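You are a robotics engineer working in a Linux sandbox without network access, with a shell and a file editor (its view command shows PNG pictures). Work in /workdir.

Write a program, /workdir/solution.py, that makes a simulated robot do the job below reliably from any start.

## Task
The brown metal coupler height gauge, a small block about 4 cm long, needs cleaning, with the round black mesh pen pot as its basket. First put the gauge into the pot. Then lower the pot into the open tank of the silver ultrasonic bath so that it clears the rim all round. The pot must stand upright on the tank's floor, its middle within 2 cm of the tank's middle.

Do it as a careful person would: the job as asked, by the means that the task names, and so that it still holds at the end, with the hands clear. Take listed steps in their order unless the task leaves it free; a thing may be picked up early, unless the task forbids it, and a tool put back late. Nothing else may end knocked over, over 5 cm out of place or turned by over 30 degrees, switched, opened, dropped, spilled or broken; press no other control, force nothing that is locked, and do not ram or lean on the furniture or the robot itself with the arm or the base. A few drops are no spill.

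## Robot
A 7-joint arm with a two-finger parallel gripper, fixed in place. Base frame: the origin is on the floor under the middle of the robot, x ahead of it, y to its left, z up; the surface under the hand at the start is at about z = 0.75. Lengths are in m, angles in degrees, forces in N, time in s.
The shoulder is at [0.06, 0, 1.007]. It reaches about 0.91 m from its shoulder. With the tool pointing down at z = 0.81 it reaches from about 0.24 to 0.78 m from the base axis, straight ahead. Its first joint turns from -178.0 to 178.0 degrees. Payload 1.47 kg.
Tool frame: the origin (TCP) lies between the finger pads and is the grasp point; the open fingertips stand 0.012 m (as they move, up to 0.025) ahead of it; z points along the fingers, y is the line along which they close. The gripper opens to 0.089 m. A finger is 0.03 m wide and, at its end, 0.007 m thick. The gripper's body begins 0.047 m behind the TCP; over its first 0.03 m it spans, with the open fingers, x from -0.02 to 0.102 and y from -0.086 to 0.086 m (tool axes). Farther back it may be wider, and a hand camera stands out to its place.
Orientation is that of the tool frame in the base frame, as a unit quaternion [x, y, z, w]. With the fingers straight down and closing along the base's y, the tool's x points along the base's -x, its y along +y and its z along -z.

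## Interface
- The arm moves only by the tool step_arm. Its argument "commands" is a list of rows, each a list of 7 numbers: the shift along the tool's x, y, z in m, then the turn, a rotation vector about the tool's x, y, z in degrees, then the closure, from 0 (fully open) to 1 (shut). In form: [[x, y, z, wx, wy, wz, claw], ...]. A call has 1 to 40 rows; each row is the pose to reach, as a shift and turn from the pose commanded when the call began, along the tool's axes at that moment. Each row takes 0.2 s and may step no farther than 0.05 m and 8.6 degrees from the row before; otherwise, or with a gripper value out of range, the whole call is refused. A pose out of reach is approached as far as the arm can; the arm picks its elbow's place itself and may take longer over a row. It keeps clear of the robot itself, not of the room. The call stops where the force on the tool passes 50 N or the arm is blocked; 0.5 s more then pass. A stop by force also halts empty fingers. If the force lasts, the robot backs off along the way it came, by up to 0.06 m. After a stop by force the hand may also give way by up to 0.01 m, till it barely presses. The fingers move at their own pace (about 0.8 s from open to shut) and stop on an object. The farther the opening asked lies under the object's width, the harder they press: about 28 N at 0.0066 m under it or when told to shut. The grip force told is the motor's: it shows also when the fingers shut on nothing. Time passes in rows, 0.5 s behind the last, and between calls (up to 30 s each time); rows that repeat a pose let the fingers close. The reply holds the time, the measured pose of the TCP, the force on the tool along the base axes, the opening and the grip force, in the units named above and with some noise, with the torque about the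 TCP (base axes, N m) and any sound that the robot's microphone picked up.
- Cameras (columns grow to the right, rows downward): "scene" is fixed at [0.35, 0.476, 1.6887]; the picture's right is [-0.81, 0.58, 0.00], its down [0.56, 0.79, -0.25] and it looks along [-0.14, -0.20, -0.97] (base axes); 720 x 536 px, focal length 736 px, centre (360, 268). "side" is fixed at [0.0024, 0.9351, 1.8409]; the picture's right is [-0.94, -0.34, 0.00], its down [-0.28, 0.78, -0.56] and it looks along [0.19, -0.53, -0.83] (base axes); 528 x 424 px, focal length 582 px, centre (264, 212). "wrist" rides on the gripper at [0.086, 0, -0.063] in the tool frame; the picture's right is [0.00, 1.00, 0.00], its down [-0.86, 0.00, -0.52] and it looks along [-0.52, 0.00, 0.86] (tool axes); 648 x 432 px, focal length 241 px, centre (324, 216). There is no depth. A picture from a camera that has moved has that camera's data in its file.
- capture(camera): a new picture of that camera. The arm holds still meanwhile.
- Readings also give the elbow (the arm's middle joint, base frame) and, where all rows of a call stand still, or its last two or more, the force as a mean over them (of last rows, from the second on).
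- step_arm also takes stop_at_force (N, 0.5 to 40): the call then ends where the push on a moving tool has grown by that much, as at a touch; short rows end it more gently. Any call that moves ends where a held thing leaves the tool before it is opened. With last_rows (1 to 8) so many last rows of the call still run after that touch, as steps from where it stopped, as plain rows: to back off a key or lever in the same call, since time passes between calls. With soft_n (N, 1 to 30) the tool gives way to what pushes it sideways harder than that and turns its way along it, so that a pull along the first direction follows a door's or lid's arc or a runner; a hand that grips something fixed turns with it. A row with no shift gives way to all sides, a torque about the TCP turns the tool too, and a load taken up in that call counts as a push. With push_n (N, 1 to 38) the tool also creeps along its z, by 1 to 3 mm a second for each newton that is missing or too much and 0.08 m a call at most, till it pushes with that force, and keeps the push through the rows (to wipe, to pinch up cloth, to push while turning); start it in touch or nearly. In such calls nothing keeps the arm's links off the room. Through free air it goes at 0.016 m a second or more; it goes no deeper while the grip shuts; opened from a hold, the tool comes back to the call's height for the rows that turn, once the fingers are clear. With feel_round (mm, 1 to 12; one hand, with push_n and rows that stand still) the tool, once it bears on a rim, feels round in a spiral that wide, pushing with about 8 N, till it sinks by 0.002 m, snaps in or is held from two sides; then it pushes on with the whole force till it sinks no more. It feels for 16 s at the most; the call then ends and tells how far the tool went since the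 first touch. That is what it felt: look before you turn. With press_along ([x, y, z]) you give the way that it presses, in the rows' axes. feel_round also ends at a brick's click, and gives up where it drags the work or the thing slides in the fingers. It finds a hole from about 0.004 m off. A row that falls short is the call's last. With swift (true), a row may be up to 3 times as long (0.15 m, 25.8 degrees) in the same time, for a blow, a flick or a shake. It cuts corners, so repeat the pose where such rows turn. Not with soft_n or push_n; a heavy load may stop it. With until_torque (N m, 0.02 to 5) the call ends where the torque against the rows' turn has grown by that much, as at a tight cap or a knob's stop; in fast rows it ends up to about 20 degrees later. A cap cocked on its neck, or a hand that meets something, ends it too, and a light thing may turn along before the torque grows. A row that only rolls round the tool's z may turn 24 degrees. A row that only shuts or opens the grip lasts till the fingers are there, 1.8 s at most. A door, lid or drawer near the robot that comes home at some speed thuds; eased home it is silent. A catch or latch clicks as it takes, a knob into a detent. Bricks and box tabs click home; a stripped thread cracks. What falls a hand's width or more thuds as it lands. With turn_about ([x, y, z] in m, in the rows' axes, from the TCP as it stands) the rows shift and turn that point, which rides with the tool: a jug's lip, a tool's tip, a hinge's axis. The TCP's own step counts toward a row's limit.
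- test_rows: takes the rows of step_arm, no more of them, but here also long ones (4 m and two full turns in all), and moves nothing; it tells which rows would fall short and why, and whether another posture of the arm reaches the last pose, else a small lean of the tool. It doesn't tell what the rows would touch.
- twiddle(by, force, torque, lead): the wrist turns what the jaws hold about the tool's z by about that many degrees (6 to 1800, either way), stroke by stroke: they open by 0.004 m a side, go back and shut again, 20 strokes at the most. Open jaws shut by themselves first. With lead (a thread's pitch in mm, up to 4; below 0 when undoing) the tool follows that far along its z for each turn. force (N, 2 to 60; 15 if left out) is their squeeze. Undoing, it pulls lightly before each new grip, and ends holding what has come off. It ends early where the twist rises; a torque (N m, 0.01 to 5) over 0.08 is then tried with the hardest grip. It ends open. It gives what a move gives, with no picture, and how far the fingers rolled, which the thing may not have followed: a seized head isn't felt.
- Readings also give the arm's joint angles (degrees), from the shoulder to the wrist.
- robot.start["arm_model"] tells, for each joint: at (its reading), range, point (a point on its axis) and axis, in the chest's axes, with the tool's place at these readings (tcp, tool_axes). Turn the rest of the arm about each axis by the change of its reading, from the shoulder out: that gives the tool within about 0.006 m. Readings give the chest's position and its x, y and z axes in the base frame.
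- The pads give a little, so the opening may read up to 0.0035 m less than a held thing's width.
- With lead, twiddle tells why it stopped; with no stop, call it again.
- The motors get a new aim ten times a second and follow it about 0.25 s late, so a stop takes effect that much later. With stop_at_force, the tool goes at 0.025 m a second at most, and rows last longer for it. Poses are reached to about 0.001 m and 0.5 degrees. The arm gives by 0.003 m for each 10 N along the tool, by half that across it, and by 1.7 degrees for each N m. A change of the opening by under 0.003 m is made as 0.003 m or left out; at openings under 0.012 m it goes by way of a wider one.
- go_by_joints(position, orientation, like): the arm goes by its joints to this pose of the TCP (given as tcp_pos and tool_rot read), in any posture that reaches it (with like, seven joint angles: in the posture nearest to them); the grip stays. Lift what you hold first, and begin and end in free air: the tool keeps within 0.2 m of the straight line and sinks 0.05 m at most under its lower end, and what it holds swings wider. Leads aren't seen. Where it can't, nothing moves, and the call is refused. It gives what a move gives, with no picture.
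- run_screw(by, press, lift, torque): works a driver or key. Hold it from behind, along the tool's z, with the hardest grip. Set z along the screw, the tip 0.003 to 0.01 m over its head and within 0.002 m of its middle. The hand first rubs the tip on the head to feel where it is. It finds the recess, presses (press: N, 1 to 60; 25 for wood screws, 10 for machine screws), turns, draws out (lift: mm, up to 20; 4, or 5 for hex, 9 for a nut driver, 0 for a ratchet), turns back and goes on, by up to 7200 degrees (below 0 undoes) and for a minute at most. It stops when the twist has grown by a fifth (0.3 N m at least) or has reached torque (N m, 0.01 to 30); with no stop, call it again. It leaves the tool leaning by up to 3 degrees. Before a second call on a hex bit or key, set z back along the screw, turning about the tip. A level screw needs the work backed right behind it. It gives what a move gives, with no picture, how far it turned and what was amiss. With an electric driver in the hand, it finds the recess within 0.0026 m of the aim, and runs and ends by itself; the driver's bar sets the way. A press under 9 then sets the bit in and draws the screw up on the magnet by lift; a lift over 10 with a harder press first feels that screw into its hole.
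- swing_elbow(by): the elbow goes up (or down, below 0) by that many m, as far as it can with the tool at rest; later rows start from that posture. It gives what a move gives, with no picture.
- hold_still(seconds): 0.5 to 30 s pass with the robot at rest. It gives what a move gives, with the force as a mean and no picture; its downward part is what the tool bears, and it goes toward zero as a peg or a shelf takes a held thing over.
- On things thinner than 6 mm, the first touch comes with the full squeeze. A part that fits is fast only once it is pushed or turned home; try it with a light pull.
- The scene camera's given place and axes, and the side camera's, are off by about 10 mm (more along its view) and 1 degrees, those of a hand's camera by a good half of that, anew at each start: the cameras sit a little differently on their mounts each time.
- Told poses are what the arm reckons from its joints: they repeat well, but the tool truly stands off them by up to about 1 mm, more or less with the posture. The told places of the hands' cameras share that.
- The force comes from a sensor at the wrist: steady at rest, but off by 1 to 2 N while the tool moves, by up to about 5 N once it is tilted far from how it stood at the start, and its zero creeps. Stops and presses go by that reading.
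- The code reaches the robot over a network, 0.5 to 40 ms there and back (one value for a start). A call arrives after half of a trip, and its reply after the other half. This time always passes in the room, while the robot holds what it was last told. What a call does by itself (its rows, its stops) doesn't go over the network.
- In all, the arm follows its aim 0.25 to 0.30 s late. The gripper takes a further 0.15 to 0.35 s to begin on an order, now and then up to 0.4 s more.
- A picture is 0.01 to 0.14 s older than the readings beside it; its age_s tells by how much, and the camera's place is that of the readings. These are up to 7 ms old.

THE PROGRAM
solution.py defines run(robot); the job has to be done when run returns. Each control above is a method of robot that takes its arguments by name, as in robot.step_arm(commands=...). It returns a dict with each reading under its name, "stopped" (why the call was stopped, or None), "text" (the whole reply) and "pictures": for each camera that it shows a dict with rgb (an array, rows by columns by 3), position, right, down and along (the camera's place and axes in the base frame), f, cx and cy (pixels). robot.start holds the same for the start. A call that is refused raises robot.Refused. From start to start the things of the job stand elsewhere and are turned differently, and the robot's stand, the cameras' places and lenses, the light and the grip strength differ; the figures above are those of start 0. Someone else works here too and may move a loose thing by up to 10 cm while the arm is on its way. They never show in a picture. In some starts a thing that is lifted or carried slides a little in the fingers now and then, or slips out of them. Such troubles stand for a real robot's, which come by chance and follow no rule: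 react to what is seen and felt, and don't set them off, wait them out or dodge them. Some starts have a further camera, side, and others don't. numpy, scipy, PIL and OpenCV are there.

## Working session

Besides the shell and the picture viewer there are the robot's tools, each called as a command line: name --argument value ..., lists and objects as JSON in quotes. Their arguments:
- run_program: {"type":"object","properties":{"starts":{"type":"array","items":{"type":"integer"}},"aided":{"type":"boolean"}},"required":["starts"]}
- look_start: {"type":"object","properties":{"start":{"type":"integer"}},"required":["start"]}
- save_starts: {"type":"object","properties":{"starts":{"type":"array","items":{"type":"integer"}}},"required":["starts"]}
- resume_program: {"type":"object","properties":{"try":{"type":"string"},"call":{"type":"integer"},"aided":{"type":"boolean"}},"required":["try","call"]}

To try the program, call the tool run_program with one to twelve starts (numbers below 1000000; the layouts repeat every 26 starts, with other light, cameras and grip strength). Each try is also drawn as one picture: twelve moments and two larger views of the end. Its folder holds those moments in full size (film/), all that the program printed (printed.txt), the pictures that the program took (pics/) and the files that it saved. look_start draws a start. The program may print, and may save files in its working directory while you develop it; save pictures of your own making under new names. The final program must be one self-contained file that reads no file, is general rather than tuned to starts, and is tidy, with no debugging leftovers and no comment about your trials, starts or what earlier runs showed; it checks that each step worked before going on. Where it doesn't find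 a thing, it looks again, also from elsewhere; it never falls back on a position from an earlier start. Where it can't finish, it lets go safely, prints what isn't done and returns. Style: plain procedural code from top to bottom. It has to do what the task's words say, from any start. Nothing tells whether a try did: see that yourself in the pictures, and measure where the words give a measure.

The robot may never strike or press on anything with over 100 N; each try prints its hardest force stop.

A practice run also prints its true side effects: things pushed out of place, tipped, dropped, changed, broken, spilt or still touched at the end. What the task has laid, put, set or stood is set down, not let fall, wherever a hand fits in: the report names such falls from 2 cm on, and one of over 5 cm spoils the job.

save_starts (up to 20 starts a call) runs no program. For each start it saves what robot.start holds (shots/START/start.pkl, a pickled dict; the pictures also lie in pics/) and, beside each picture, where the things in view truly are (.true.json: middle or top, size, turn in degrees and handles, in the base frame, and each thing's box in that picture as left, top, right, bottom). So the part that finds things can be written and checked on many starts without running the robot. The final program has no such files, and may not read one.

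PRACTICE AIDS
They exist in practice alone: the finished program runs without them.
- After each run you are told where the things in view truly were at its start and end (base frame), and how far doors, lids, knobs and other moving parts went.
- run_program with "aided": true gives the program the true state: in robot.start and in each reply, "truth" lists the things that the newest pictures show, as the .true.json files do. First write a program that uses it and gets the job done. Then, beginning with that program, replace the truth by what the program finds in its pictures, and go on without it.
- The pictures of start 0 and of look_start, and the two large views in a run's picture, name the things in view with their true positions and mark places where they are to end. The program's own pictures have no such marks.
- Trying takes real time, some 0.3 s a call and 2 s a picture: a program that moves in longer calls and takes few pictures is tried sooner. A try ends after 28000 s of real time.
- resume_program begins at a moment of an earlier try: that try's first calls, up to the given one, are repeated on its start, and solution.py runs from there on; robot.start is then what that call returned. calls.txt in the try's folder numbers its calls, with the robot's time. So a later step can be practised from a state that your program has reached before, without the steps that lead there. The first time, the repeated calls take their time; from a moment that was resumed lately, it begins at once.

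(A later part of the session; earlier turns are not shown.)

View /workdir/m.png

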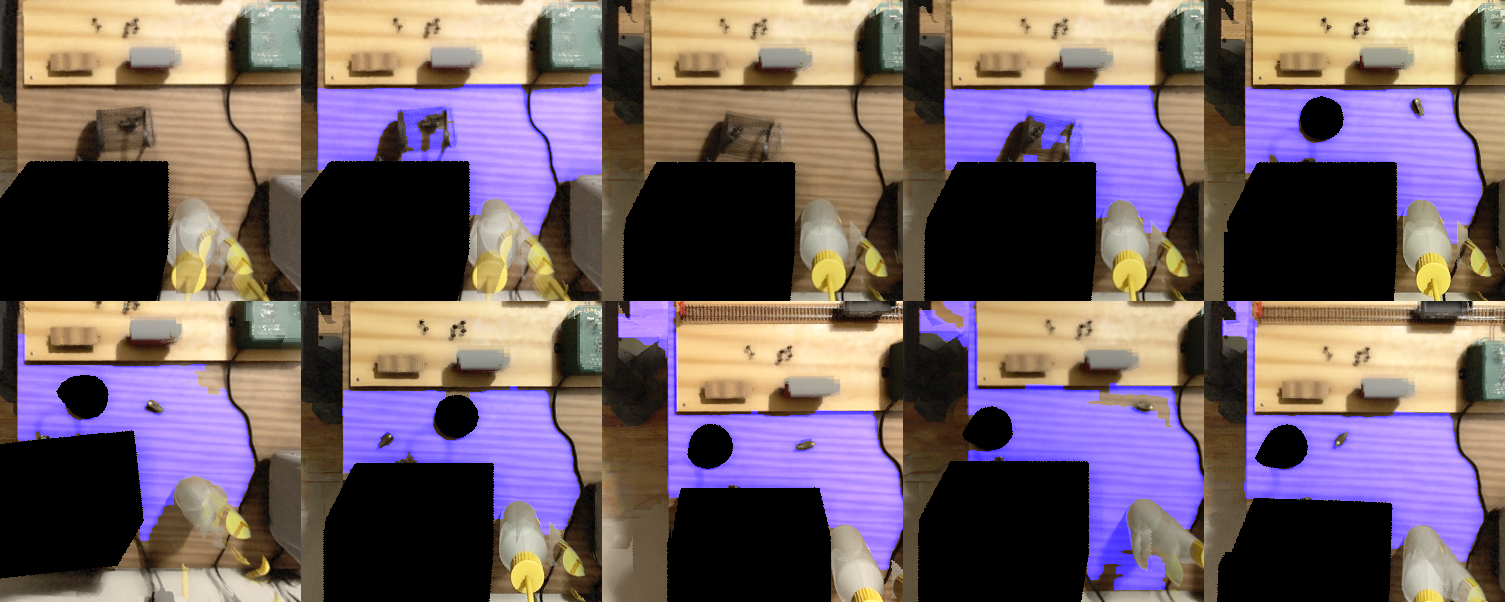

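```bash
cd /workdir && cat build.sh && wc -l dev/*.py && cat dev/a_motion.py
```

```text
#!/bin/sh
cd /workdir
cat dev/a_motion.py dev/b_camera.py dev/c_find.py dev/d_task.py $@ > solution.py && python -c "import ast;ast.parse(open('solution.py').read())" && wc -l solution.py
  376 dev/a_motion.py
  100 dev/b_camera.py
   30 dev/base.py
  224 dev/c_find.py
   77 dev/collect.py
  275 dev/d_task.py
   17 dev/e1.py
   37 dev/e2.py
   36 dev/e3.py
   13 dev/e4.py
   33 dev/e5.py
    9 dev/e6.py
   26 dev/lib.py
   15 dev/logs.py
   12 dev/simplan.py
   14 dev/simplan2.py
   19 dev/t1.py
   13 dev/t10.py
   15 dev/t11.py
   16 dev/t12.py
   21 dev/t13.py
   18 dev/t14.py
   19 dev/t2.py
   12 dev/t3.py
   14 dev/t4.py
   16 dev/t5.py
    5 dev/t6.py
   48 dev/t7.py
   15 dev/t8.py
   11 dev/t9.py
   15 dev/t_b.py
   11 dev/t_b2.py
   48 dev/t_f.py
   21 dev/t_f2.py
   19 dev/t_g.py
   16 dev/t_p.py
    6 dev/t_v.py
   38 dev/trace.py
 1710 total
"""Put the height gauge into the mesh pot, then stand the pot in the tank of the ultrasonic bath.

A pose is an array [x, y, z, yaw, lean_x, lean_y]: the TCP, the hand's turn about the vertical
(0: fingers closing along y, camera on the -x side) and how far the fingers point towards +x and +y.
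The bath is (x, y, yaw), its own x running across the tank, away from its front panel; the gauge is
(x, y, yaw), the pot (x, y, height of its foot) and a fallen pot (x, y, the way its mouth points).
All of them are found with the hand's camera.
"""
from contextlib import suppress

import cv2
import numpy as np
from scipy.optimize import least_squares
from scipy.spatial.transform import Rotation

TABLE = 0.75
BATH_HALF, TANK_HALF = np.array([0.088, 0.135]), np.array([0.060, 0.107])
BATH_TOP, TANK_FLOOR = TABLE + 0.18, TABLE + 0.06
POT_RADIUS, POT_HEIGHT = 0.040, 0.098
SHOULDER, STRETCH = np.array([0.06, 0.0, 1.007]), 0.640
FULL_OPENING, WIDE_OPENING, NARROW_OPENING = 0.0887, 0.052, 0.034
LENS = np.array([[0.086, 0.0, -0.063]])
GAUGE_IN_HAND = np.array([[x, y, 0.032] for x in (-0.022, 0.0, 0.022) for y in (-0.02, 0.0, 0.02)])
SAFE_HEIGHT = TABLE + 0.32
CELL = 0.002

# The bench lies ahead and to the left of the robot. A survey pose is its offset from the bench's
# middle, its height, the hand's turn from the arm's bearing and its pitch.
BENCH = np.array([0.33, 0.52])
SURVEY = [(-0.07, -0.10, 1.10, 64, 0), (-0.03, -0.06, 1.10, 27, -10), (0.04, -0.10, 1.12, 54, -18),
          (-0.04, 0.04, 1.09, 138, -15), (-0.01, -0.06, 1.12, 170, -10), (-0.06, -0.08, 1.10, 234, 0)]
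SURVEY_SHIFTS = [(0.0, 0.0), (0.0, 0.07), (0.0, -0.12), (-0.14, 0.03)]
ROUNDS = 16

state = {}


# ---------------------------------------------------------------- geometry

def turn2(yaw):
    c, s = np.cos(np.radians(yaw)), np.sin(np.radians(yaw))
    return np.array([[c, -s], [s, c]])


def rotation(pose):
    """The tool's orientation for one pose or an array of poses."""
    yaw, lean_x, lean_y = np.radians(np.asarray(pose)[..., 3:]).T
    zero = np.zeros_like(yaw)
    return (Rotation.from_rotvec(np.stack([lean_y, -lean_x, zero], -1))
            * Rotation.from_rotvec(np.stack([zero, zero, yaw], -1)) * Rotation.from_quat([0, 1, 0, 0]))


def bearing(place):
    return np.degrees(np.arctan2(place[1] - SHOULDER[1], place[0] - SHOULDER[0]))


def spin(yaw, roll=0, pitch=0):
    return Rotation.from_euler("ZXY", [yaw, roll, pitch], degrees=True)


def make_pose(place, yaw, pitch=0.0, roll=0.0):
    """Pitch leans the fingers away from the camera, roll along their closing line.
    The yaw is wound into the range of the last joint."""
    top = bearing(place)
    return np.array([*place, top - (top - yaw) % 360, *(turn2(yaw) @ [pitch, roll])])


def pose_of(place, turn):
    """The pose for a place and an orientation of the tool."""
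    axis = turn.apply([0, 0, 1])
    lean = turn2(np.degrees(np.arctan2(axis[1], axis[0])))[:, 0] * np.degrees(np.arccos(np.clip(-axis[2], -1, 1)))
    yaw = -np.degrees((rotation([*place, 0, *lean]).inv() * turn).as_rotvec()[2])
    return np.array([*make_pose(place, yaw)[:4], *lean])


def raised(pose, by):
    return pose + np.array([0, 0, by, 0, 0, 0])


def backed(pose, by):
    return pose - np.pad(rotation(pose).apply([0, 0, by]), (0, 3))


def in_reach(pose):
    axis = rotation(pose).apply([0, 0, 1])
    wrist = pose[:3] - 0.247 * axis - SHOULDER
    along = wrist @ axis
    return np.hypot(np.linalg.norm(wrist - along * axis) - 0.076, along) <= STRETCH


def wrist_is_free(pose):
    return 20 <= bearing(pose) - pose[3] <= 340


def leaned_into_reach(pose):
    """The pose, with the fingers pointed outwards as far as it takes to reach it."""
    pose = np.array(pose, float)
    for _ in range(60):
        if in_reach(pose):
            break
        pose[4:] += turn2(bearing(pose)) @ [0.5, 0]
    return pose


def link_angle(opening):
    return np.arccos((opening / 2 - 0.009) / 0.055)


def tip_ahead(opening):
    return 0.055 * np.sin(link_angle(opening)) - 0.030


def hand_boxes(opening):
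    """The hand as boxes (x0, x1, y0, y1, z0, z1) in the tool frame; the camera's three come last."""
    half, tip = opening / 2, tip_ahead(opening)
    angle = link_angle(opening) - np.radians(27.5)
    knuckle_y, knuckle_z = 0.035 + 0.055 * np.cos(angle), 0.055 * np.sin(angle) - 0.091
    finger = [(-0.016, 0.016, half, half + 0.007, tip - 0.010, tip),
              (-0.016, 0.016, half, half + 0.014, tip - 0.040, tip - 0.010),
              (-0.015, 0.015, half, half + 0.024, tip - 0.072, tip - 0.040),
              (-0.008, 0.008, half + 0.02, half + 0.036, tip - 0.072, tip - 0.050),
              (-0.008, 0.008, 0.045, knuckle_y, knuckle_z - 0.020, knuckle_z + 0.010)]
    return (finger + [(a, b, -d, -c, e, f) for a, b, c, d, e, f in finger]
            + [(-0.028, 0.028, -0.052, 0.052, -0.080, -0.047), (-0.037, 0.037, -0.050, 0.050, -0.180, -0.080),
               (-0.056, -0.030, -0.018, 0.018, -0.123, -0.083),
               (0.035, 0.080, -0.006, 0.006, -0.125, -0.085), (0.074, 0.101, -0.015, 0.015, -0.098, -0.064),
               (0.101, 0.110, -0.015, 0.015, -0.092, -0.076)])


def box_points(box, spacing):
    """Points on the edges of a box."""
    axes = [np.linspace(a, b, 2 + int((b - a) / spacing)) for a, b in zip(box[::2], box[1::2])]
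    grid = np.stack(np.meshgrid(*axes, indexing="ij"), -1).reshape(-1, 3)
    on_face = np.isclose(grid, box[::2]) | np.isclose(grid, box[1::2])
    return grid[on_face.sum(1) >= 2]


def circle(radius, z, count):
    angle = np.arange(count) * 2 * np.pi / count
    return np.stack([radius * np.cos(angle), radius * np.sin(angle), np.full(count, z)], -1)


def hand_points(opening):
    wrist = circle(0.115, -0.21, 24)
    return np.vstack([box_points(box, 0.012) for box in hand_boxes(opening)] + [wrist])


def placed(points, poses):
    """Tool-frame points in the base frame, for each of the poses."""
    poses = np.atleast_2d(poses)
    return points @ rotation(poses).as_matrix().transpose(0, 2, 1) + poses[:, None, :3]


def outside_rectangle(local, half):
    over = np.abs(local) - half
    return np.linalg.norm(np.maximum(over, 0), axis=-1) + np.minimum(over.max(-1), 0)


def outside_prism(beside, above):
    return np.hypot(np.maximum(beside, 0), np.maximum(above, 0)) + np.minimum(np.maximum(beside, above), 0)


def in_bath_frame(xy):
    return (np.asarray(xy) - state["bath"][:2]) @ turn2(state["bath"][2])


def clearance(points, with_pot=True):
    """The least distance from each set of points to the bath, its controls, the wall behind it, bottle and pot."""
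    xy, z, bath = points[..., :2], points[..., 2], state["bath"]
    local = in_bath_frame(xy)
    casing = np.maximum(outside_rectangle(local, BATH_HALF), -outside_rectangle(local, TANK_HALF))
    gap = np.minimum(outside_prism(casing, z - BATH_TOP), bath[0] + 0.17 - xy[..., 0])
    posts = [(bath[:2] + turn2(bath[2]) @ [-0.094, -0.034], 0.014, TABLE + 0.045),
             (bath[:2] + turn2(bath[2]) @ [-0.086, -0.095], 0.008, TABLE + 0.035)]
    if state["bottle"] is not None:
        posts += [(state["bottle"], 0.042, TABLE + 0.15), (state["bottle"], 0.030, TABLE + 0.215)]
    if with_pot and state["pot"] is not None:
        posts.append((state["pot"][:2], POT_RADIUS, state["pot"][2] + POT_HEIGHT))
    for middle, radius, top in posts:
        gap = np.minimum(gap, outside_prism(np.linalg.norm(xy - middle, axis=-1) - radius, z - top))
    return gap.min(-1)


# ---------------------------------------------------------------- moving

def note(reading):
    """Keep the newest readings, and the pose that they tell."""
    pose = pose_of(reading["tcp_pos"], Rotation.from_quat(reading["tool_rot"]))
    by_joint = bearing(pose) - 180 - reading["joint angles"][6]
    pose[3] = by_joint + (pose[3] - by_joint + 180) % 360 - 180
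    state.update(pose=pose, joints=reading["joint angles"], opening=reading["gripper_width"], stopped=reading["stopped"])


def between(start, goal, step, turn):
    """Poses from after the start up to the goal, at most this step and turn apart."""
    change = np.abs(goal - start)
    count = int(max(np.linalg.norm(change[:3]) / step, (change[3] + np.linalg.norm(change[4:])) / turn)) + 1
    return list(np.linspace(start, goal, count + 1)[1:])


def line(start, goal, step):
    return [leaned_into_reach(pose) for pose in between(start, goal, step, 6)]


def follow(poses, **options):
    """Go through the poses; False if a touch, a lost load or the end of the arm's reach cut the move short."""
    poses = np.vstack([between(a, b, 0.045, 7.5) for a, b in zip([state["pose"]] + poses, poses)])
    for first in range(0, len(poses), 24):
        part = poses[first:first + 24]
        back = rotation(state["pose"]).inv()
        rows = np.column_stack([back.apply(part[:, :3] - state["pose"][:3]),
                                np.degrees((back * rotation(part)).as_rotvec()), np.full(len(part), state["claw"])])
        note(state["robot"].step_arm(commands=np.vstack([rows, rows[-1]]).tolist(), **options))
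        if state["stopped"] or len(between(state["pose"], part[-1], 0.006, 4)) > 1:
            return False
    return True


def move(goal, step=0.03):
    return follow(line(state["pose"], goal, step))


def feel_towards(goal, force=3.0):
    """Creep to the goal; False if something was touched on the way."""
    return follow(line(state["pose"], goal, 0.004), stop_at_force=force)


def set_fingers(opening):
    state["claw"] = float(np.clip(1 - opening / FULL_OPENING, 0, 1))
    note(state["robot"].step_arm(commands=[[0, 0, 0, 0, 0, 0, state["claw"]]] * 2))


def grip_width():
    """Shut the fingers and tell how wide the thing between them is."""
    set_fingers(0)
    return state["opening"]


def grip(least):
    """Take hold of a thing at least this wide and ease the squeeze; False if there is none."""
    width = grip_width()
    if width >= least:
        set_fingers(width - 0.004)
    return width >= least


def straighten_arm():
    """Bring the elbow back over the line from the shoulder to the hand, from which it strays in long turns."""
    pose, joints = state["pose"], state["joints"]
    if abs(joints[2]) + abs(joints[4]) > 40:
        like = [bearing(pose), -20, 0, 110, 0, 80, bearing(pose) - 180 - pose[3]]
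        with suppress(state["robot"].Refused):
            note(state["robot"].go_by_joints(position=pose[:3].tolist(), orientation=rotation(pose).as_quat().tolist(),
                                             like=np.array(like).tolist()))


def rise(height):
    return move(raised(state["pose"], max(height - state["pose"][2], 0)), 0.02)


def travel(goal, load=None, lowest=0.0):
    """Go up, across at the lowest height at which hand and load are clear, and down to the goal."""
    start, points, step = state["pose"], hand_points(state["opening"]), 0.035
    if load is not None:
        points, step = np.vstack([points, load]), 0.018
    height = max(start[2], goal[2], lowest)
    while True:
        up, over = raised(start, height - start[2]), raised(goal, height - goal[2])
        room = clearance(placed(points, line(up, up, step) + line(up, over, 0.012)))
        if height > SAFE_HEIGHT or room.min() >= np.clip(min(room[0], room[-1]) - 0.002, 0.004, 0.02):
            corners = [start, up, up, over, over, goal]
            return follow([pose for a, b in zip(corners, corners[1:]) for pose in line(a, b, step)])
        height += 0.01


# ---------------------------------------------------------------- choosing poses

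def bare_radius(points):
    """How far the table is bare round each of the points; below zero where it is not."""
    places, radius = state["bare map"]
    return sample(radius + 0.1, (points[..., 1::-1] - places[0, 0, 1::-1]) / CELL) - 0.1


def best_pose(options, opening, with_pot=True):
    """Of (pose, cost) options the cheapest, counting lack of room as cost; with its clearance.
    Except over bare table, all but the fingers stays above the height of the small things on the bench."""
    options = [(pose, cost) for pose, cost in options if wrist_is_free(pose) and in_reach(pose)]
    if not options:
        return None, -1.0
    poses, costs = np.array([pose for pose, _ in options]), np.array([cost for _, cost in options], float)
    points = placed(hand_points(opening), poses)
    beside = np.maximum(0.06 - np.linalg.norm(points[..., :2] - poses[:, None, :2], axis=-1), bare_radius(points))
    over_clutter = outside_prism(beside, points[..., 2] - TABLE - 0.058).min(-1)
    room = np.minimum(clearance(points, with_pot), over_clutter + 0.022)
    costs += 300 * np.maximum(-over_clutter, 0)
    for failed in state["failed poses"]:
        alike = np.abs((poses[:, 3] - failed[3] + 180) % 360 - 180) < 25
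        costs += 4 * alike * (np.linalg.norm(poses[:, :3] - failed[:3], axis=1) < 0.03)
    costs += (150 * np.maximum(0.016 - room, 0) + 1500 * np.maximum(0.009 - room, 0)
              + np.abs(poses[:, 3] - state["pose"][3]) / 400)
    best = np.argmin(costs)
    return poses[best], room[best]


def pose_at_gauge(gauge, yaw, pitch, roll, opening, height):
    """The pose that puts the pads beside the gauge, with their lowest corner at that height."""
    pose = make_pose([gauge[0], gauge[1], 0], yaw, pitch, roll)
    turn = rotation(pose)
    tips = turn.apply([0, 0, tip_ahead(opening)])
    dip = 0.016 * np.sin(np.radians(abs(pitch))) + 0.008 * np.sin(np.radians(abs(roll)))
    pose[:2] += turn2(yaw) @ [0.014 * np.sin(np.radians(pitch)), 0] - tips[:2]
    pose[2] = TABLE + height + dip - tips[2]
    return pose


def narrow_grip(gauge):
    """A grip across the gauge's column, above its foot: the hand then fits deep into the pot."""
    options = [(pose_at_gauge(gauge, gauge[2] + flip + off, pitch, roll, NARROW_OPENING, 0.005),
                abs(off) / 10 + abs(pitch) / 12 + abs(roll) / 6)
               for flip in (0, 180) for off in (0, -8, 8, -16, 16)
               for pitch in (0, -6, 6, -12, 12, -18, 18) for roll in (0, -5, 5, -10, 10)]
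    return best_pose(options, NARROW_OPENING)


def fetching_grip(gauge):
    """A grip from any side, to take the gauge out of a corner."""
    options = [(pose_at_gauge(gauge, gauge[2] + off, pitch, 0, WIDE_OPENING, 0.002),
                abs(np.sin(np.radians(2 * off))) / 2 + abs(pitch) / 20)
               for off in range(0, 360, 6) for pitch in range(-30, 31, 5)]
    return best_pose(options, WIDE_OPENING)


def pot_grip(pot):
    """A grip round the outside of the pot, just under its rim."""
    options = [(make_pose(pot + [0, 0, POT_HEIGHT - 0.013], state["bath"][2] + off, pitch),
                abs(pitch) / 10 + abs(off) / 400) for off in range(-180, 180, 10) for pitch in (0, -7, 7, -14, 14)]
    return best_pose(options, FULL_OPENING, with_pot=False)


def fallen_grip(fallen):
    """A grip round the fallen pot, from over its mouth if there is room, so that a quarter turn stands it up."""
    options = []
    for pitch, along, most_roll, flips in ((-10, 0, 35, (0, 180)), (0, 0, 38, (0, 180)), (15, 0.02, 32, (0, 180)),
                                           (34, 0.034, 26, (180,)), (44, 0.034, 26, (0, 180)), (54, 0.034, 24, (0,))):
        place = laid_out(np.array([[along, 0, TABLE + POT_RADIUS]]), fallen)[0, 0]
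        options += [(backed(pose_of(place, spin(fallen[2], roll, pitch) * rotation([0, 0, 0, flip, 0, 0])), 0.004),
                     4 * (pitch < 30) + abs(roll) / 15 + abs(pitch - 44) / 40)
                    for roll in np.linspace(-most_roll, most_roll, 13) for flip in flips]
    return best_pose(options, FULL_OPENING)


def release_pose(pot, opening):
    """As deep in the pot as the fingers go with this opening."""
    options = [(make_pose(pot + [0, 0, 0.065 + opening / 2], yaw, pitch), abs(pitch) / 5)
               for yaw in range(0, 360, 10) for pitch in (0, -8, 8)]
    return best_pose(options, opening, with_pot=False)


def viewing_pose(eye):
    """A pose that puts the camera at this place, looking down."""
    poses = [make_pose(eye, yaw, pitch) for yaw in range(0, 360, 15) for pitch in (-15, -25)]
    poses = [pose + np.pad(eye - placed(LENS, pose)[0, 0], (0, 3)) for pose in poses]
    return best_pose([(pose, np.linalg.norm(pose[4:]) / 50) for pose in poses], state["opening"])


def free_spot(grips, radius, away_from):
    """Of grips on a thing at the origin, one shifted to bare table with room round it; or None."""
    spots = state["bare map"][0][::6, ::6].reshape(-1, 3) * [1, 1, 0]
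    spots = spots[bare_radius(spots) >= radius]
    room = np.minimum(clearance(spots[:, None] + [0, 0, TABLE + 0.06]),
                      np.linalg.norm(spots[:, :2] - away_from[:2], axis=1) - 0.02)
    costs = (100 * np.maximum(0.11 - room, 0) + 5 * np.linalg.norm(spots[:, :2] - state["pose"][:2], axis=1)
             - 20 * bare_radius(spots))
    options = [(pose_of(grip[:3] + spots[k], rotation(grip)), costs[k]) for k in costs.argsort()[:80] for grip in grips]
    pose, room = best_pose(options, state["opening"] + 0.01)
    return pose if room >= 0.008 else None
```

```bash
cd /workdir && cat dev/b_camera.py dev/c_find.py
```

```text
# ---------------------------------------------------------------- the hand's camera

def camera(view, mount=None):
    """The camera's place and axes, corrected for how it truly sits on its mount."""
    mount = state["mount"] if mount is None else mount
    return view["place"] + mount[:3] @ view["axes"], Rotation.from_rotvec(mount[3:]).as_matrix() @ view["axes"]


def project(view, points, mount=None):
    place, axes = camera(view, mount)
    local = (np.asarray(points) - place) @ axes.T
    return view["f"] * local[..., :2] / np.maximum(local[..., 2:], 0.004) + view["centre"]


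def rays(view, pixels, mount=None):
    local = np.column_stack([(pixels - view["centre"]) / view["f"], np.ones(len(pixels))])
    return local / np.linalg.norm(local, axis=1, keepdims=True) @ camera(view, mount)[1]


def sample(image, pixels):
    """The image's values at these pixels, zero outside it."""
    flat = np.clip(pixels.reshape(-1, 2), -9, 9999).astype(np.float32)
    grid = np.resize(flat, (len(flat) // 1024 + 1, 1024, 2))
    values = cv2.remap(image, grid, None, cv2.INTER_LINEAR)
    return values.reshape(-1, *image.shape[2:])[:len(flat)].reshape(pixels.shape[:-1] + image.shape[2:])


def blank_out(mask, view, points):
    outline = cv2.convexHull(np.clip(project(view, points), -9999, 9999).astype(np.float32))
    cv2.fillConvexPoly(mask, np.round(outline).astype(np.int32), 0)


def make_view(picture):
    """A picture with its camera, its tones (lightness, warmth) and a mask of what the hand leaves free."""
    rgb = np.asarray(picture["rgb"], np.float32)
    logs = np.log(cv2.GaussianBlur(rgb, (0, 0), 0.7) + 15)
    view = dict(rgb=rgb, tones=np.dstack([logs.mean(2), 1.5 * (logs[..., 0] - logs[..., 2])]),
                place=np.array(picture["position"]), f=picture["f"],
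                axes=np.array([picture[name] for name in ("right", "down", "along")]),
                centre=np.array([picture["cx"], picture["cy"]]) - 0.5)
    free = np.ones(rgb.shape[:2], np.float32)
    for box in hand_boxes(state["opening"])[:-3]:
        blank_out(free, view, placed(box_points(box, 1), state["pose"])[0])
    view["free"] = cv2.erode(free, np.ones((17, 17)))
    return view


def look():
    return make_view(state["robot"].capture(camera="wrist")["pictures"]["wrist"])


def meeting_height(view_a, pixels_a, view_b, pixels_b):
    """The height at which the rays to matched spots pass nearest to one another."""
    ray_a, ray_b = rays(view_a, pixels_a), rays(view_b, pixels_b)
    normal = np.cross(ray_b, np.cross(ray_a, ray_b))
    reach = normal @ (view_b["place"] - view_a["place"]) / ((normal * ray_a).sum(1) + 1e-12)
    return view_a["place"][2] + reach * ray_a[:, 2]


def matched_pixels(views):
    """For each pair of views, the pixels that show the same spots."""
    sift, found = cv2.SIFT_create(1500, contrastThreshold=0.015), []
    for view in views:
        grey = cv2.normalize(np.log(view["rgb"].mean(2) + 12), None, 0, 255, cv2.NORM_MINMAX, cv2.CV_8U)
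        spots, looks = sift.detectAndCompute(grey, view["free"].astype(np.uint8))
        found.append((np.array([spot.pt for spot in spots]) - 0.25, looks))
    pairs = []
    for a in range(len(views)):
        for b in range(a):
            best = [(m.queryIdx, m.trainIdx) for m, n in cv2.BFMatcher().knnMatch(found[a][1], found[b][1], k=2)
                    if m.distance < 0.75 * n.distance]
            if best:
                first, second = np.array(best).T
                pair = views[a], found[a][0][first], views[b], found[b][0][second]
                good = (np.abs(ray_misses([pair], np.zeros(6))) < 20) & (np.abs(meeting_height(*pair) - TABLE) < 0.1)
                pairs.append((pair[0], pair[1][good], pair[2], pair[3][good]))
    return pairs


def ray_misses(pairs, mount):
    """By how many pixels the two rays to each matched spot miss one another."""
    misses = []
    for view_a, pixels_a, view_b, pixels_b in pairs:
        ray_a, ray_b = rays(view_a, pixels_a, mount), rays(view_b, pixels_b, mount)
        base = camera(view_b, mount)[0] - camera(view_a, mount)[0]
        across_a, across_b = np.cross(base, ray_a), np.cross(base, ray_b)
        misses.append(view_a["f"] * (across_a * ray_b).sum(1) / np.sqrt((across_a ** 2 + across_b ** 2).sum(1)))
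    return np.concatenate(misses)


def calibrate(views):
    """Find the camera's seat on its mount at which the views agree best."""
    pairs, spread = matched_pixels(views), np.array([0.006] * 3 + [0.012] * 3)
    mount = np.zeros(6)
    for scale in (3.0, 1.0, 0.4):
        mount = least_squares(lambda m: np.concatenate([ray_misses(pairs, m), 0.2 * m / spread]), mount,
                              loss="cauchy", f_scale=scale, x_scale=spread).x
    state["mount"] = mount


# ---------------------------------------------------------------- finding things

def laid_out(points, guesses):
    """A thing's points in the base frame, for each guess (x, y, yaw) at its place."""
    guesses = np.atleast_2d(guesses)
    turns = Rotation.from_rotvec(np.radians(guesses[:, 2:]) * [0, 0, 1]).as_matrix()
    return points @ turns.transpose(0, 2, 1) + guesses[:, None] * [1, 1, 0]


def ring_edge(radius, z, count, x=0.0):
    """An edge is a pair: points on it, and level unit vectors across it."""
    return circle(radius, z, count) + [x, 0, 0], circle(1, 0, count)


def straight_edges(lines, count):
    """Edges (x0, y0, x1, y1, z) and their mirror images in y; the vectors point to their right."""
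    points, across = [], []
    for x0, y0, x1, y1, z in lines:
        right = np.array([y1 - y0, x0 - x1, 0]) / np.hypot(x1 - x0, y1 - y0)
        for mirror in ([1, 1, 1], [1, -1, 1]):
            points.append(np.linspace([x0, y0, z], [x1, y1, z], count) * mirror)
            across.append(np.tile(right * mirror, (count, 1)))
    return np.vstack(points), np.vstack(across)


def probe(views, points, offsets, guesses, measure):
    """For each guess, the mean over all views of a measure of the tones round each of the points."""
    places = laid_out(np.vstack([points + offset for offset in offsets]), guesses)
    total, seen = 0, 0.15 * len(points)
    for view in views:
        pixels = project(view, places)
        free = np.min(np.split(sample(view["free"], pixels), len(offsets), axis=1), 0)
        total = total + (free * measure(*np.split(sample(view["tones"], pixels), len(offsets), axis=1))).sum(1)
        seen = seen + free.sum(1)
    return total / seen


def lighter_outside(views, edge, gap, guesses):
    """From -1 to 1, how surely the side that the edge's vectors point to is the lighter one."""
    return probe(views, edge[0], [gap * edge[1], -gap * edge[1]], guesses,
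                 lambda outside, inside: np.tanh((outside - inside)[..., 0] / 0.35))


def edge_shows(views, edge, gap, guesses):
    """From 0 to 1, by how much more the tones change across the edge than along it."""
    def change(first, second):
        return np.tanh(np.linalg.norm(first - second, axis=-1) / 0.3)

    across, along = gap * edge[1], gap * np.cross(edge[1], [0, 0, 1])
    return np.maximum(probe(views, edge[0], [across, -across, along, -along], guesses,
                            lambda a, b, c, d: change(a, b) - change(c, d)), 0)


def search(score, middle, steps, counts):
    """The best guess on a grid round the middle, and its score."""
    axes = [at + step * np.arange(-count, count + 1) for at, step, count in zip(middle, steps, counts)]
    guesses = np.stack(np.meshgrid(*axes), -1).reshape(-1, 3)
    scores = np.concatenate([score(part) for part in np.array_split(guesses, len(guesses) // 2000 + 1)])
    return guesses[scores.argmax()], scores.max()


def find_bath(views, near, within):
    """The bath's place, by its light rim round the dark tank; or None."""
    def score(gap, count):
        x, y = TANK_HALF
        edge = straight_edges([(x, 0.1 * y, x, 0.85 * y, BATH_TOP), (-x, 0.85 * y, -x, 0.1 * y, BATH_TOP),
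                               (0.75 * x, y, -0.75 * x, y, BATH_TOP)], count)
        return lambda guesses: lighter_outside(views, edge, gap, guesses)

    count = int(within / 0.014)
    bath, _ = search(score(0.013, 3), [*near[:2], 0], (0.014, 0.014, 7), (count, count, 13))
    for gap in (0.005, 0.002):
        bath, fit = search(score(gap, 8), bath, (gap / 2, gap / 2, gap * 250), (5, 5, 4))
    return bath if fit > 0.4 else None


def find_pot(views, near, within, foot=TABLE):
    """The upright pot's place and the height of its foot, by its base and the rim above it; or None."""
    def score(gap, count):
        top = foot + POT_HEIGHT - 0.002
        base = ring_edge(POT_RADIUS - 0.001, foot + 0.004, count)
        rim = np.hstack([ring_edge(POT_RADIUS, top, count), ring_edge(POT_RADIUS - 0.0032, top, count)])
        return lambda guesses: np.sqrt(edge_shows(views, base, gap, guesses) * edge_shows(views, rim, 0.75 * gap, guesses))

    count = int(within / 0.003)
    pot, _ = search(score(0.003, 20), [*near[:2], 0], (0.003, 0.003, 0), (count, count, 0))
    pot, fit = search(score(0.002, 60), pot, (0.0005, 0.0005, 0), (8, 8, 0))
    return np.array([*pot[:2], foot]) if fit > 0.3 else None


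def pot_outline(pot):
    return np.vstack([circle(POT_RADIUS + 0.002, z, 16) for z in (0, POT_HEIGHT)]) + pot


def on_its_side(points):
    """Points of a pot at the origin as they lie once it has fallen, its mouth towards +x."""
    return points[:, ::-1] * [1, 1, -1] + [-POT_HEIGHT / 2, 0, TABLE + POT_RADIUS]


def find_fallen_pot(views, near, within):
    """The place of the pot lying on its side, by its dark shape and its darker base; or None."""
    def score(gap, count):
        arc = circle(POT_RADIUS, POT_HEIGHT / 2, 2 * count + 2)[1:count + 1]
        flank = np.linspace([POT_RADIUS - 0.001, 0, -0.04], [POT_RADIUS - 0.001, 0, 0.04], count)
        outline = np.vstack([arc, -arc, flank, -flank])

        def darker_inside(guesses):
            middle = guesses * [1, 1, 0] + [0, 0, TABLE + POT_RADIUS]
            axis = laid_out(np.eye(3)[:1], guesses * [0, 0, 1])[:, 0]
            total, seen = 0, 0.15 * len(outline)
            for view in views:
                sight = middle - view["place"]
                side = np.cross(axis, sight) / np.linalg.norm(np.cross(axis, sight), axis=1, keepdims=True)
                bulge = np.cross(axis, side) * np.sign((axis * sight).sum(1, keepdims=True))
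                shape = outline @ np.stack([side, bulge, axis], 1)
                outer, inner = (project(view, middle[:, None] + size * shape) for size in (1 + gap, 1 - gap))
                free = sample(view["free"], outer) * sample(view["free"], inner)
                step = (sample(view["tones"], outer) - sample(view["tones"], inner))[..., 0]
                total, seen = total + (free * np.tanh(step / 0.35)).sum(1), seen + free.sum(1)
            return total / seen
        return darker_inside

    count = int(within / 0.004)
    pot, _ = search(score(0.1, 4), [*near[:2], 0], (0.004, 0.004, 10), (count, count, 9))
    pot, fit = search(score(0.06, 12), pot, (0.001, 0.001, 2), (5, 5, 5))
    mouth_ahead = probe(views, on_its_side(circle(0.022, 0, 16)), [0, np.array([POT_HEIGHT, 0, 0])], pot,
                        lambda behind, ahead: np.tanh((ahead - behind)[..., 0] / 0.35))[0]
    return pot + [0, 0, 180 * (mouth_ahead < 0)] if fit > 0.54 else None


def table_map(views, near, within, z=TABLE + 0.006):
    """The table from above: the cells' places and their colours, NaN where no view shows them."""
    axis = np.arange(-within, within + CELL / 2, CELL)
    places = np.stack(np.meshgrid(near[0] + axis, near[1] + axis, [z], indexing="ij"), -1)[:, :, 0]
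    bath = laid_out(box_points((-0.092, 0.090, -0.137, 0.137, TABLE, BATH_TOP), 1), state["bath"])[0]
    layers = []
    for view in views:
        free, pixels = view["free"].copy(), project(view, places)
        blank_out(free, view, bath)
        if state["pot"] is not None:
            blank_out(free, view, pot_outline(state["pot"]))
        layers.append(np.where(sample(free, pixels)[..., None] > 0.99, sample(view["rgb"], pixels), np.nan))
    return places, np.ma.median(np.ma.masked_invalid(layers), axis=0).filled(np.nan)


def smoothed(image, cells):
    """A blur that leaves out what is not known."""
    known = np.isfinite(image).astype(np.float32)
    blur = cv2.GaussianBlur(np.nan_to_num(image).astype(np.float32), (0, 0), cells)
    return np.where(known > 0, blur / np.maximum(cv2.GaussianBlur(known, (0, 0), cells), 1e-6), np.nan)


def island(image):
    """By how much each spot of a map stands out above nearly all of a gauge-sized ring round it."""
    padded = np.pad(smoothed(image, 1.2), 13, constant_values=np.nan)
    ring = np.array([np.roll(padded, shift, (0, 1))[13:-13, 13:-13]
                     for shift in np.round(circle(13, 0, 16)[:, :2]).astype(int)])
    high = np.sort(np.nan_to_num(ring, nan=-9), axis=0)[-3]
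    return np.where(np.isfinite(ring).sum(0) >= 8, np.nan_to_num(smoothed(image, 2.5) - high).clip(0), 0)


def olive_spots(colours):
    """For each cell of a table map, how much it looks like a small olive thing on the redder wood."""
    red, green, blue = smoothed(colours, 0.8).transpose(2, 0, 1)
    return np.sqrt(island((2 * green - red - blue) / (red + 15)) * island(-np.log(np.maximum(red - green, 0) + 8)))


def fit_gauge(views, spot, gap):
    """The gauge's place and yaw near the spot, by the edges of its foot and column and its light screw; and the fit."""
    sides = straight_edges([(-0.012, 0.011, 0.006, 0.011, TABLE + 0.003), (-0.010, 0.005, 0.010, 0.005, TABLE + 0.011),
                            (0.010, 0.005, 0.019, 0.005, TABLE + 0.002)], 7)
    ends = straight_edges([(x, 0.0065, x, 0.010, TABLE + 0.003) for x in (-0.014, 0.008)], 2)
    edges, screw = np.hstack([sides, ends]), ring_edge(0.0028, TABLE + 0.0125, 8, x=-0.0105)

    def score(guesses):
        return edge_shows(views, edges, gap, guesses) - 0.3 * lighter_outside(views, screw, 1.5 * gap, guesses)

    gauge, _ = search(score, [*spot[:2], 0], (0.0015, 0.0015, 8), (6, 6, 22))
    return search(score, gauge, (0.0005, 0.0005, 1.5), (3, 3, 5))


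def find_gauge(views, places, colours):
    """The gauge's place on the table, or None."""
    olive, best, best_score = olive_spots(colours), None, 0.06
    for _ in range(6):
        spot, strength = places[np.unravel_index(olive.argmax(), olive.shape)], olive.max()
        olive[np.linalg.norm(places - spot, axis=-1) < 0.025] = 0
        gauge, fit = fit_gauge(views, spot, 0.002)
        if min(strength, 0.2) * fit > best_score:
            best, best_score = gauge, min(strength, 0.2) * fit
    return best


def pot_holds_gauge(view, pot):
    """Whether something warm in colour lies on the pot's black floor."""
    axis = np.arange(-0.032, 0.0325, 0.001)
    floor = np.stack(np.meshgrid(axis, axis, [0.008]), -1)[:, :, 0]
    colours = sample(view["rgb"], project(view, floor + pot))
    colours[np.linalg.norm(floor[..., :2], axis=-1) > 0.031] = np.nan
    red, _, blue = smoothed(colours, 2.5).transpose(2, 0, 1)
    usual, warmest = np.nanpercentile((red - blue) / (red + 15), [30, 95])
    return warmest - usual > 0.08


def find_bottle(views, near):
    """The wash bottle's place, by its yellow cap; or None."""
    places, colours = table_map(views, near, 0.34, TABLE + 0.158)
    red, green, blue = colours.transpose(2, 0, 1)
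    yellow = np.nan_to_num(smoothed((np.minimum(red, green) - blue) / (red + 40), 5))
    return places[np.unravel_index(yellow.argmax(), yellow.shape)][:2] if yellow.max() > 0.38 else None


def bare_map(places, colours, pot):
    """For each cell, how far inside the bare table it lies: what looks like the wood round the pot and joins on to it."""
    red, green, blue = smoothed(colours, 1.5).transpose(2, 0, 1)
    looks = np.dstack([np.log(green + 15) / 8, (red - green) / (red + 15), (green - blue) / (red + 15)])
    round_pot = np.isfinite(red) & (np.abs(np.linalg.norm(places[..., :2] - pot[:2], axis=-1) - 0.07) < 0.012)
    wood = np.linalg.norm(looks - np.median(looks[round_pot], axis=0), axis=-1) < 0.085
    _, patches = cv2.connectedComponents(cv2.morphologyEx(wood.astype(np.uint8), cv2.MORPH_OPEN, np.ones((7, 7))))
    bare = np.isin(patches, patches[round_pot]) & (patches > 0)
    inside, outside = (cv2.distanceTransform(np.pad(part, 1).astype(np.uint8), cv2.DIST_L2, 5) for part in (bare, ~bare))
    return places, CELL * (inside - outside)[1:-1, 1:-1]
```

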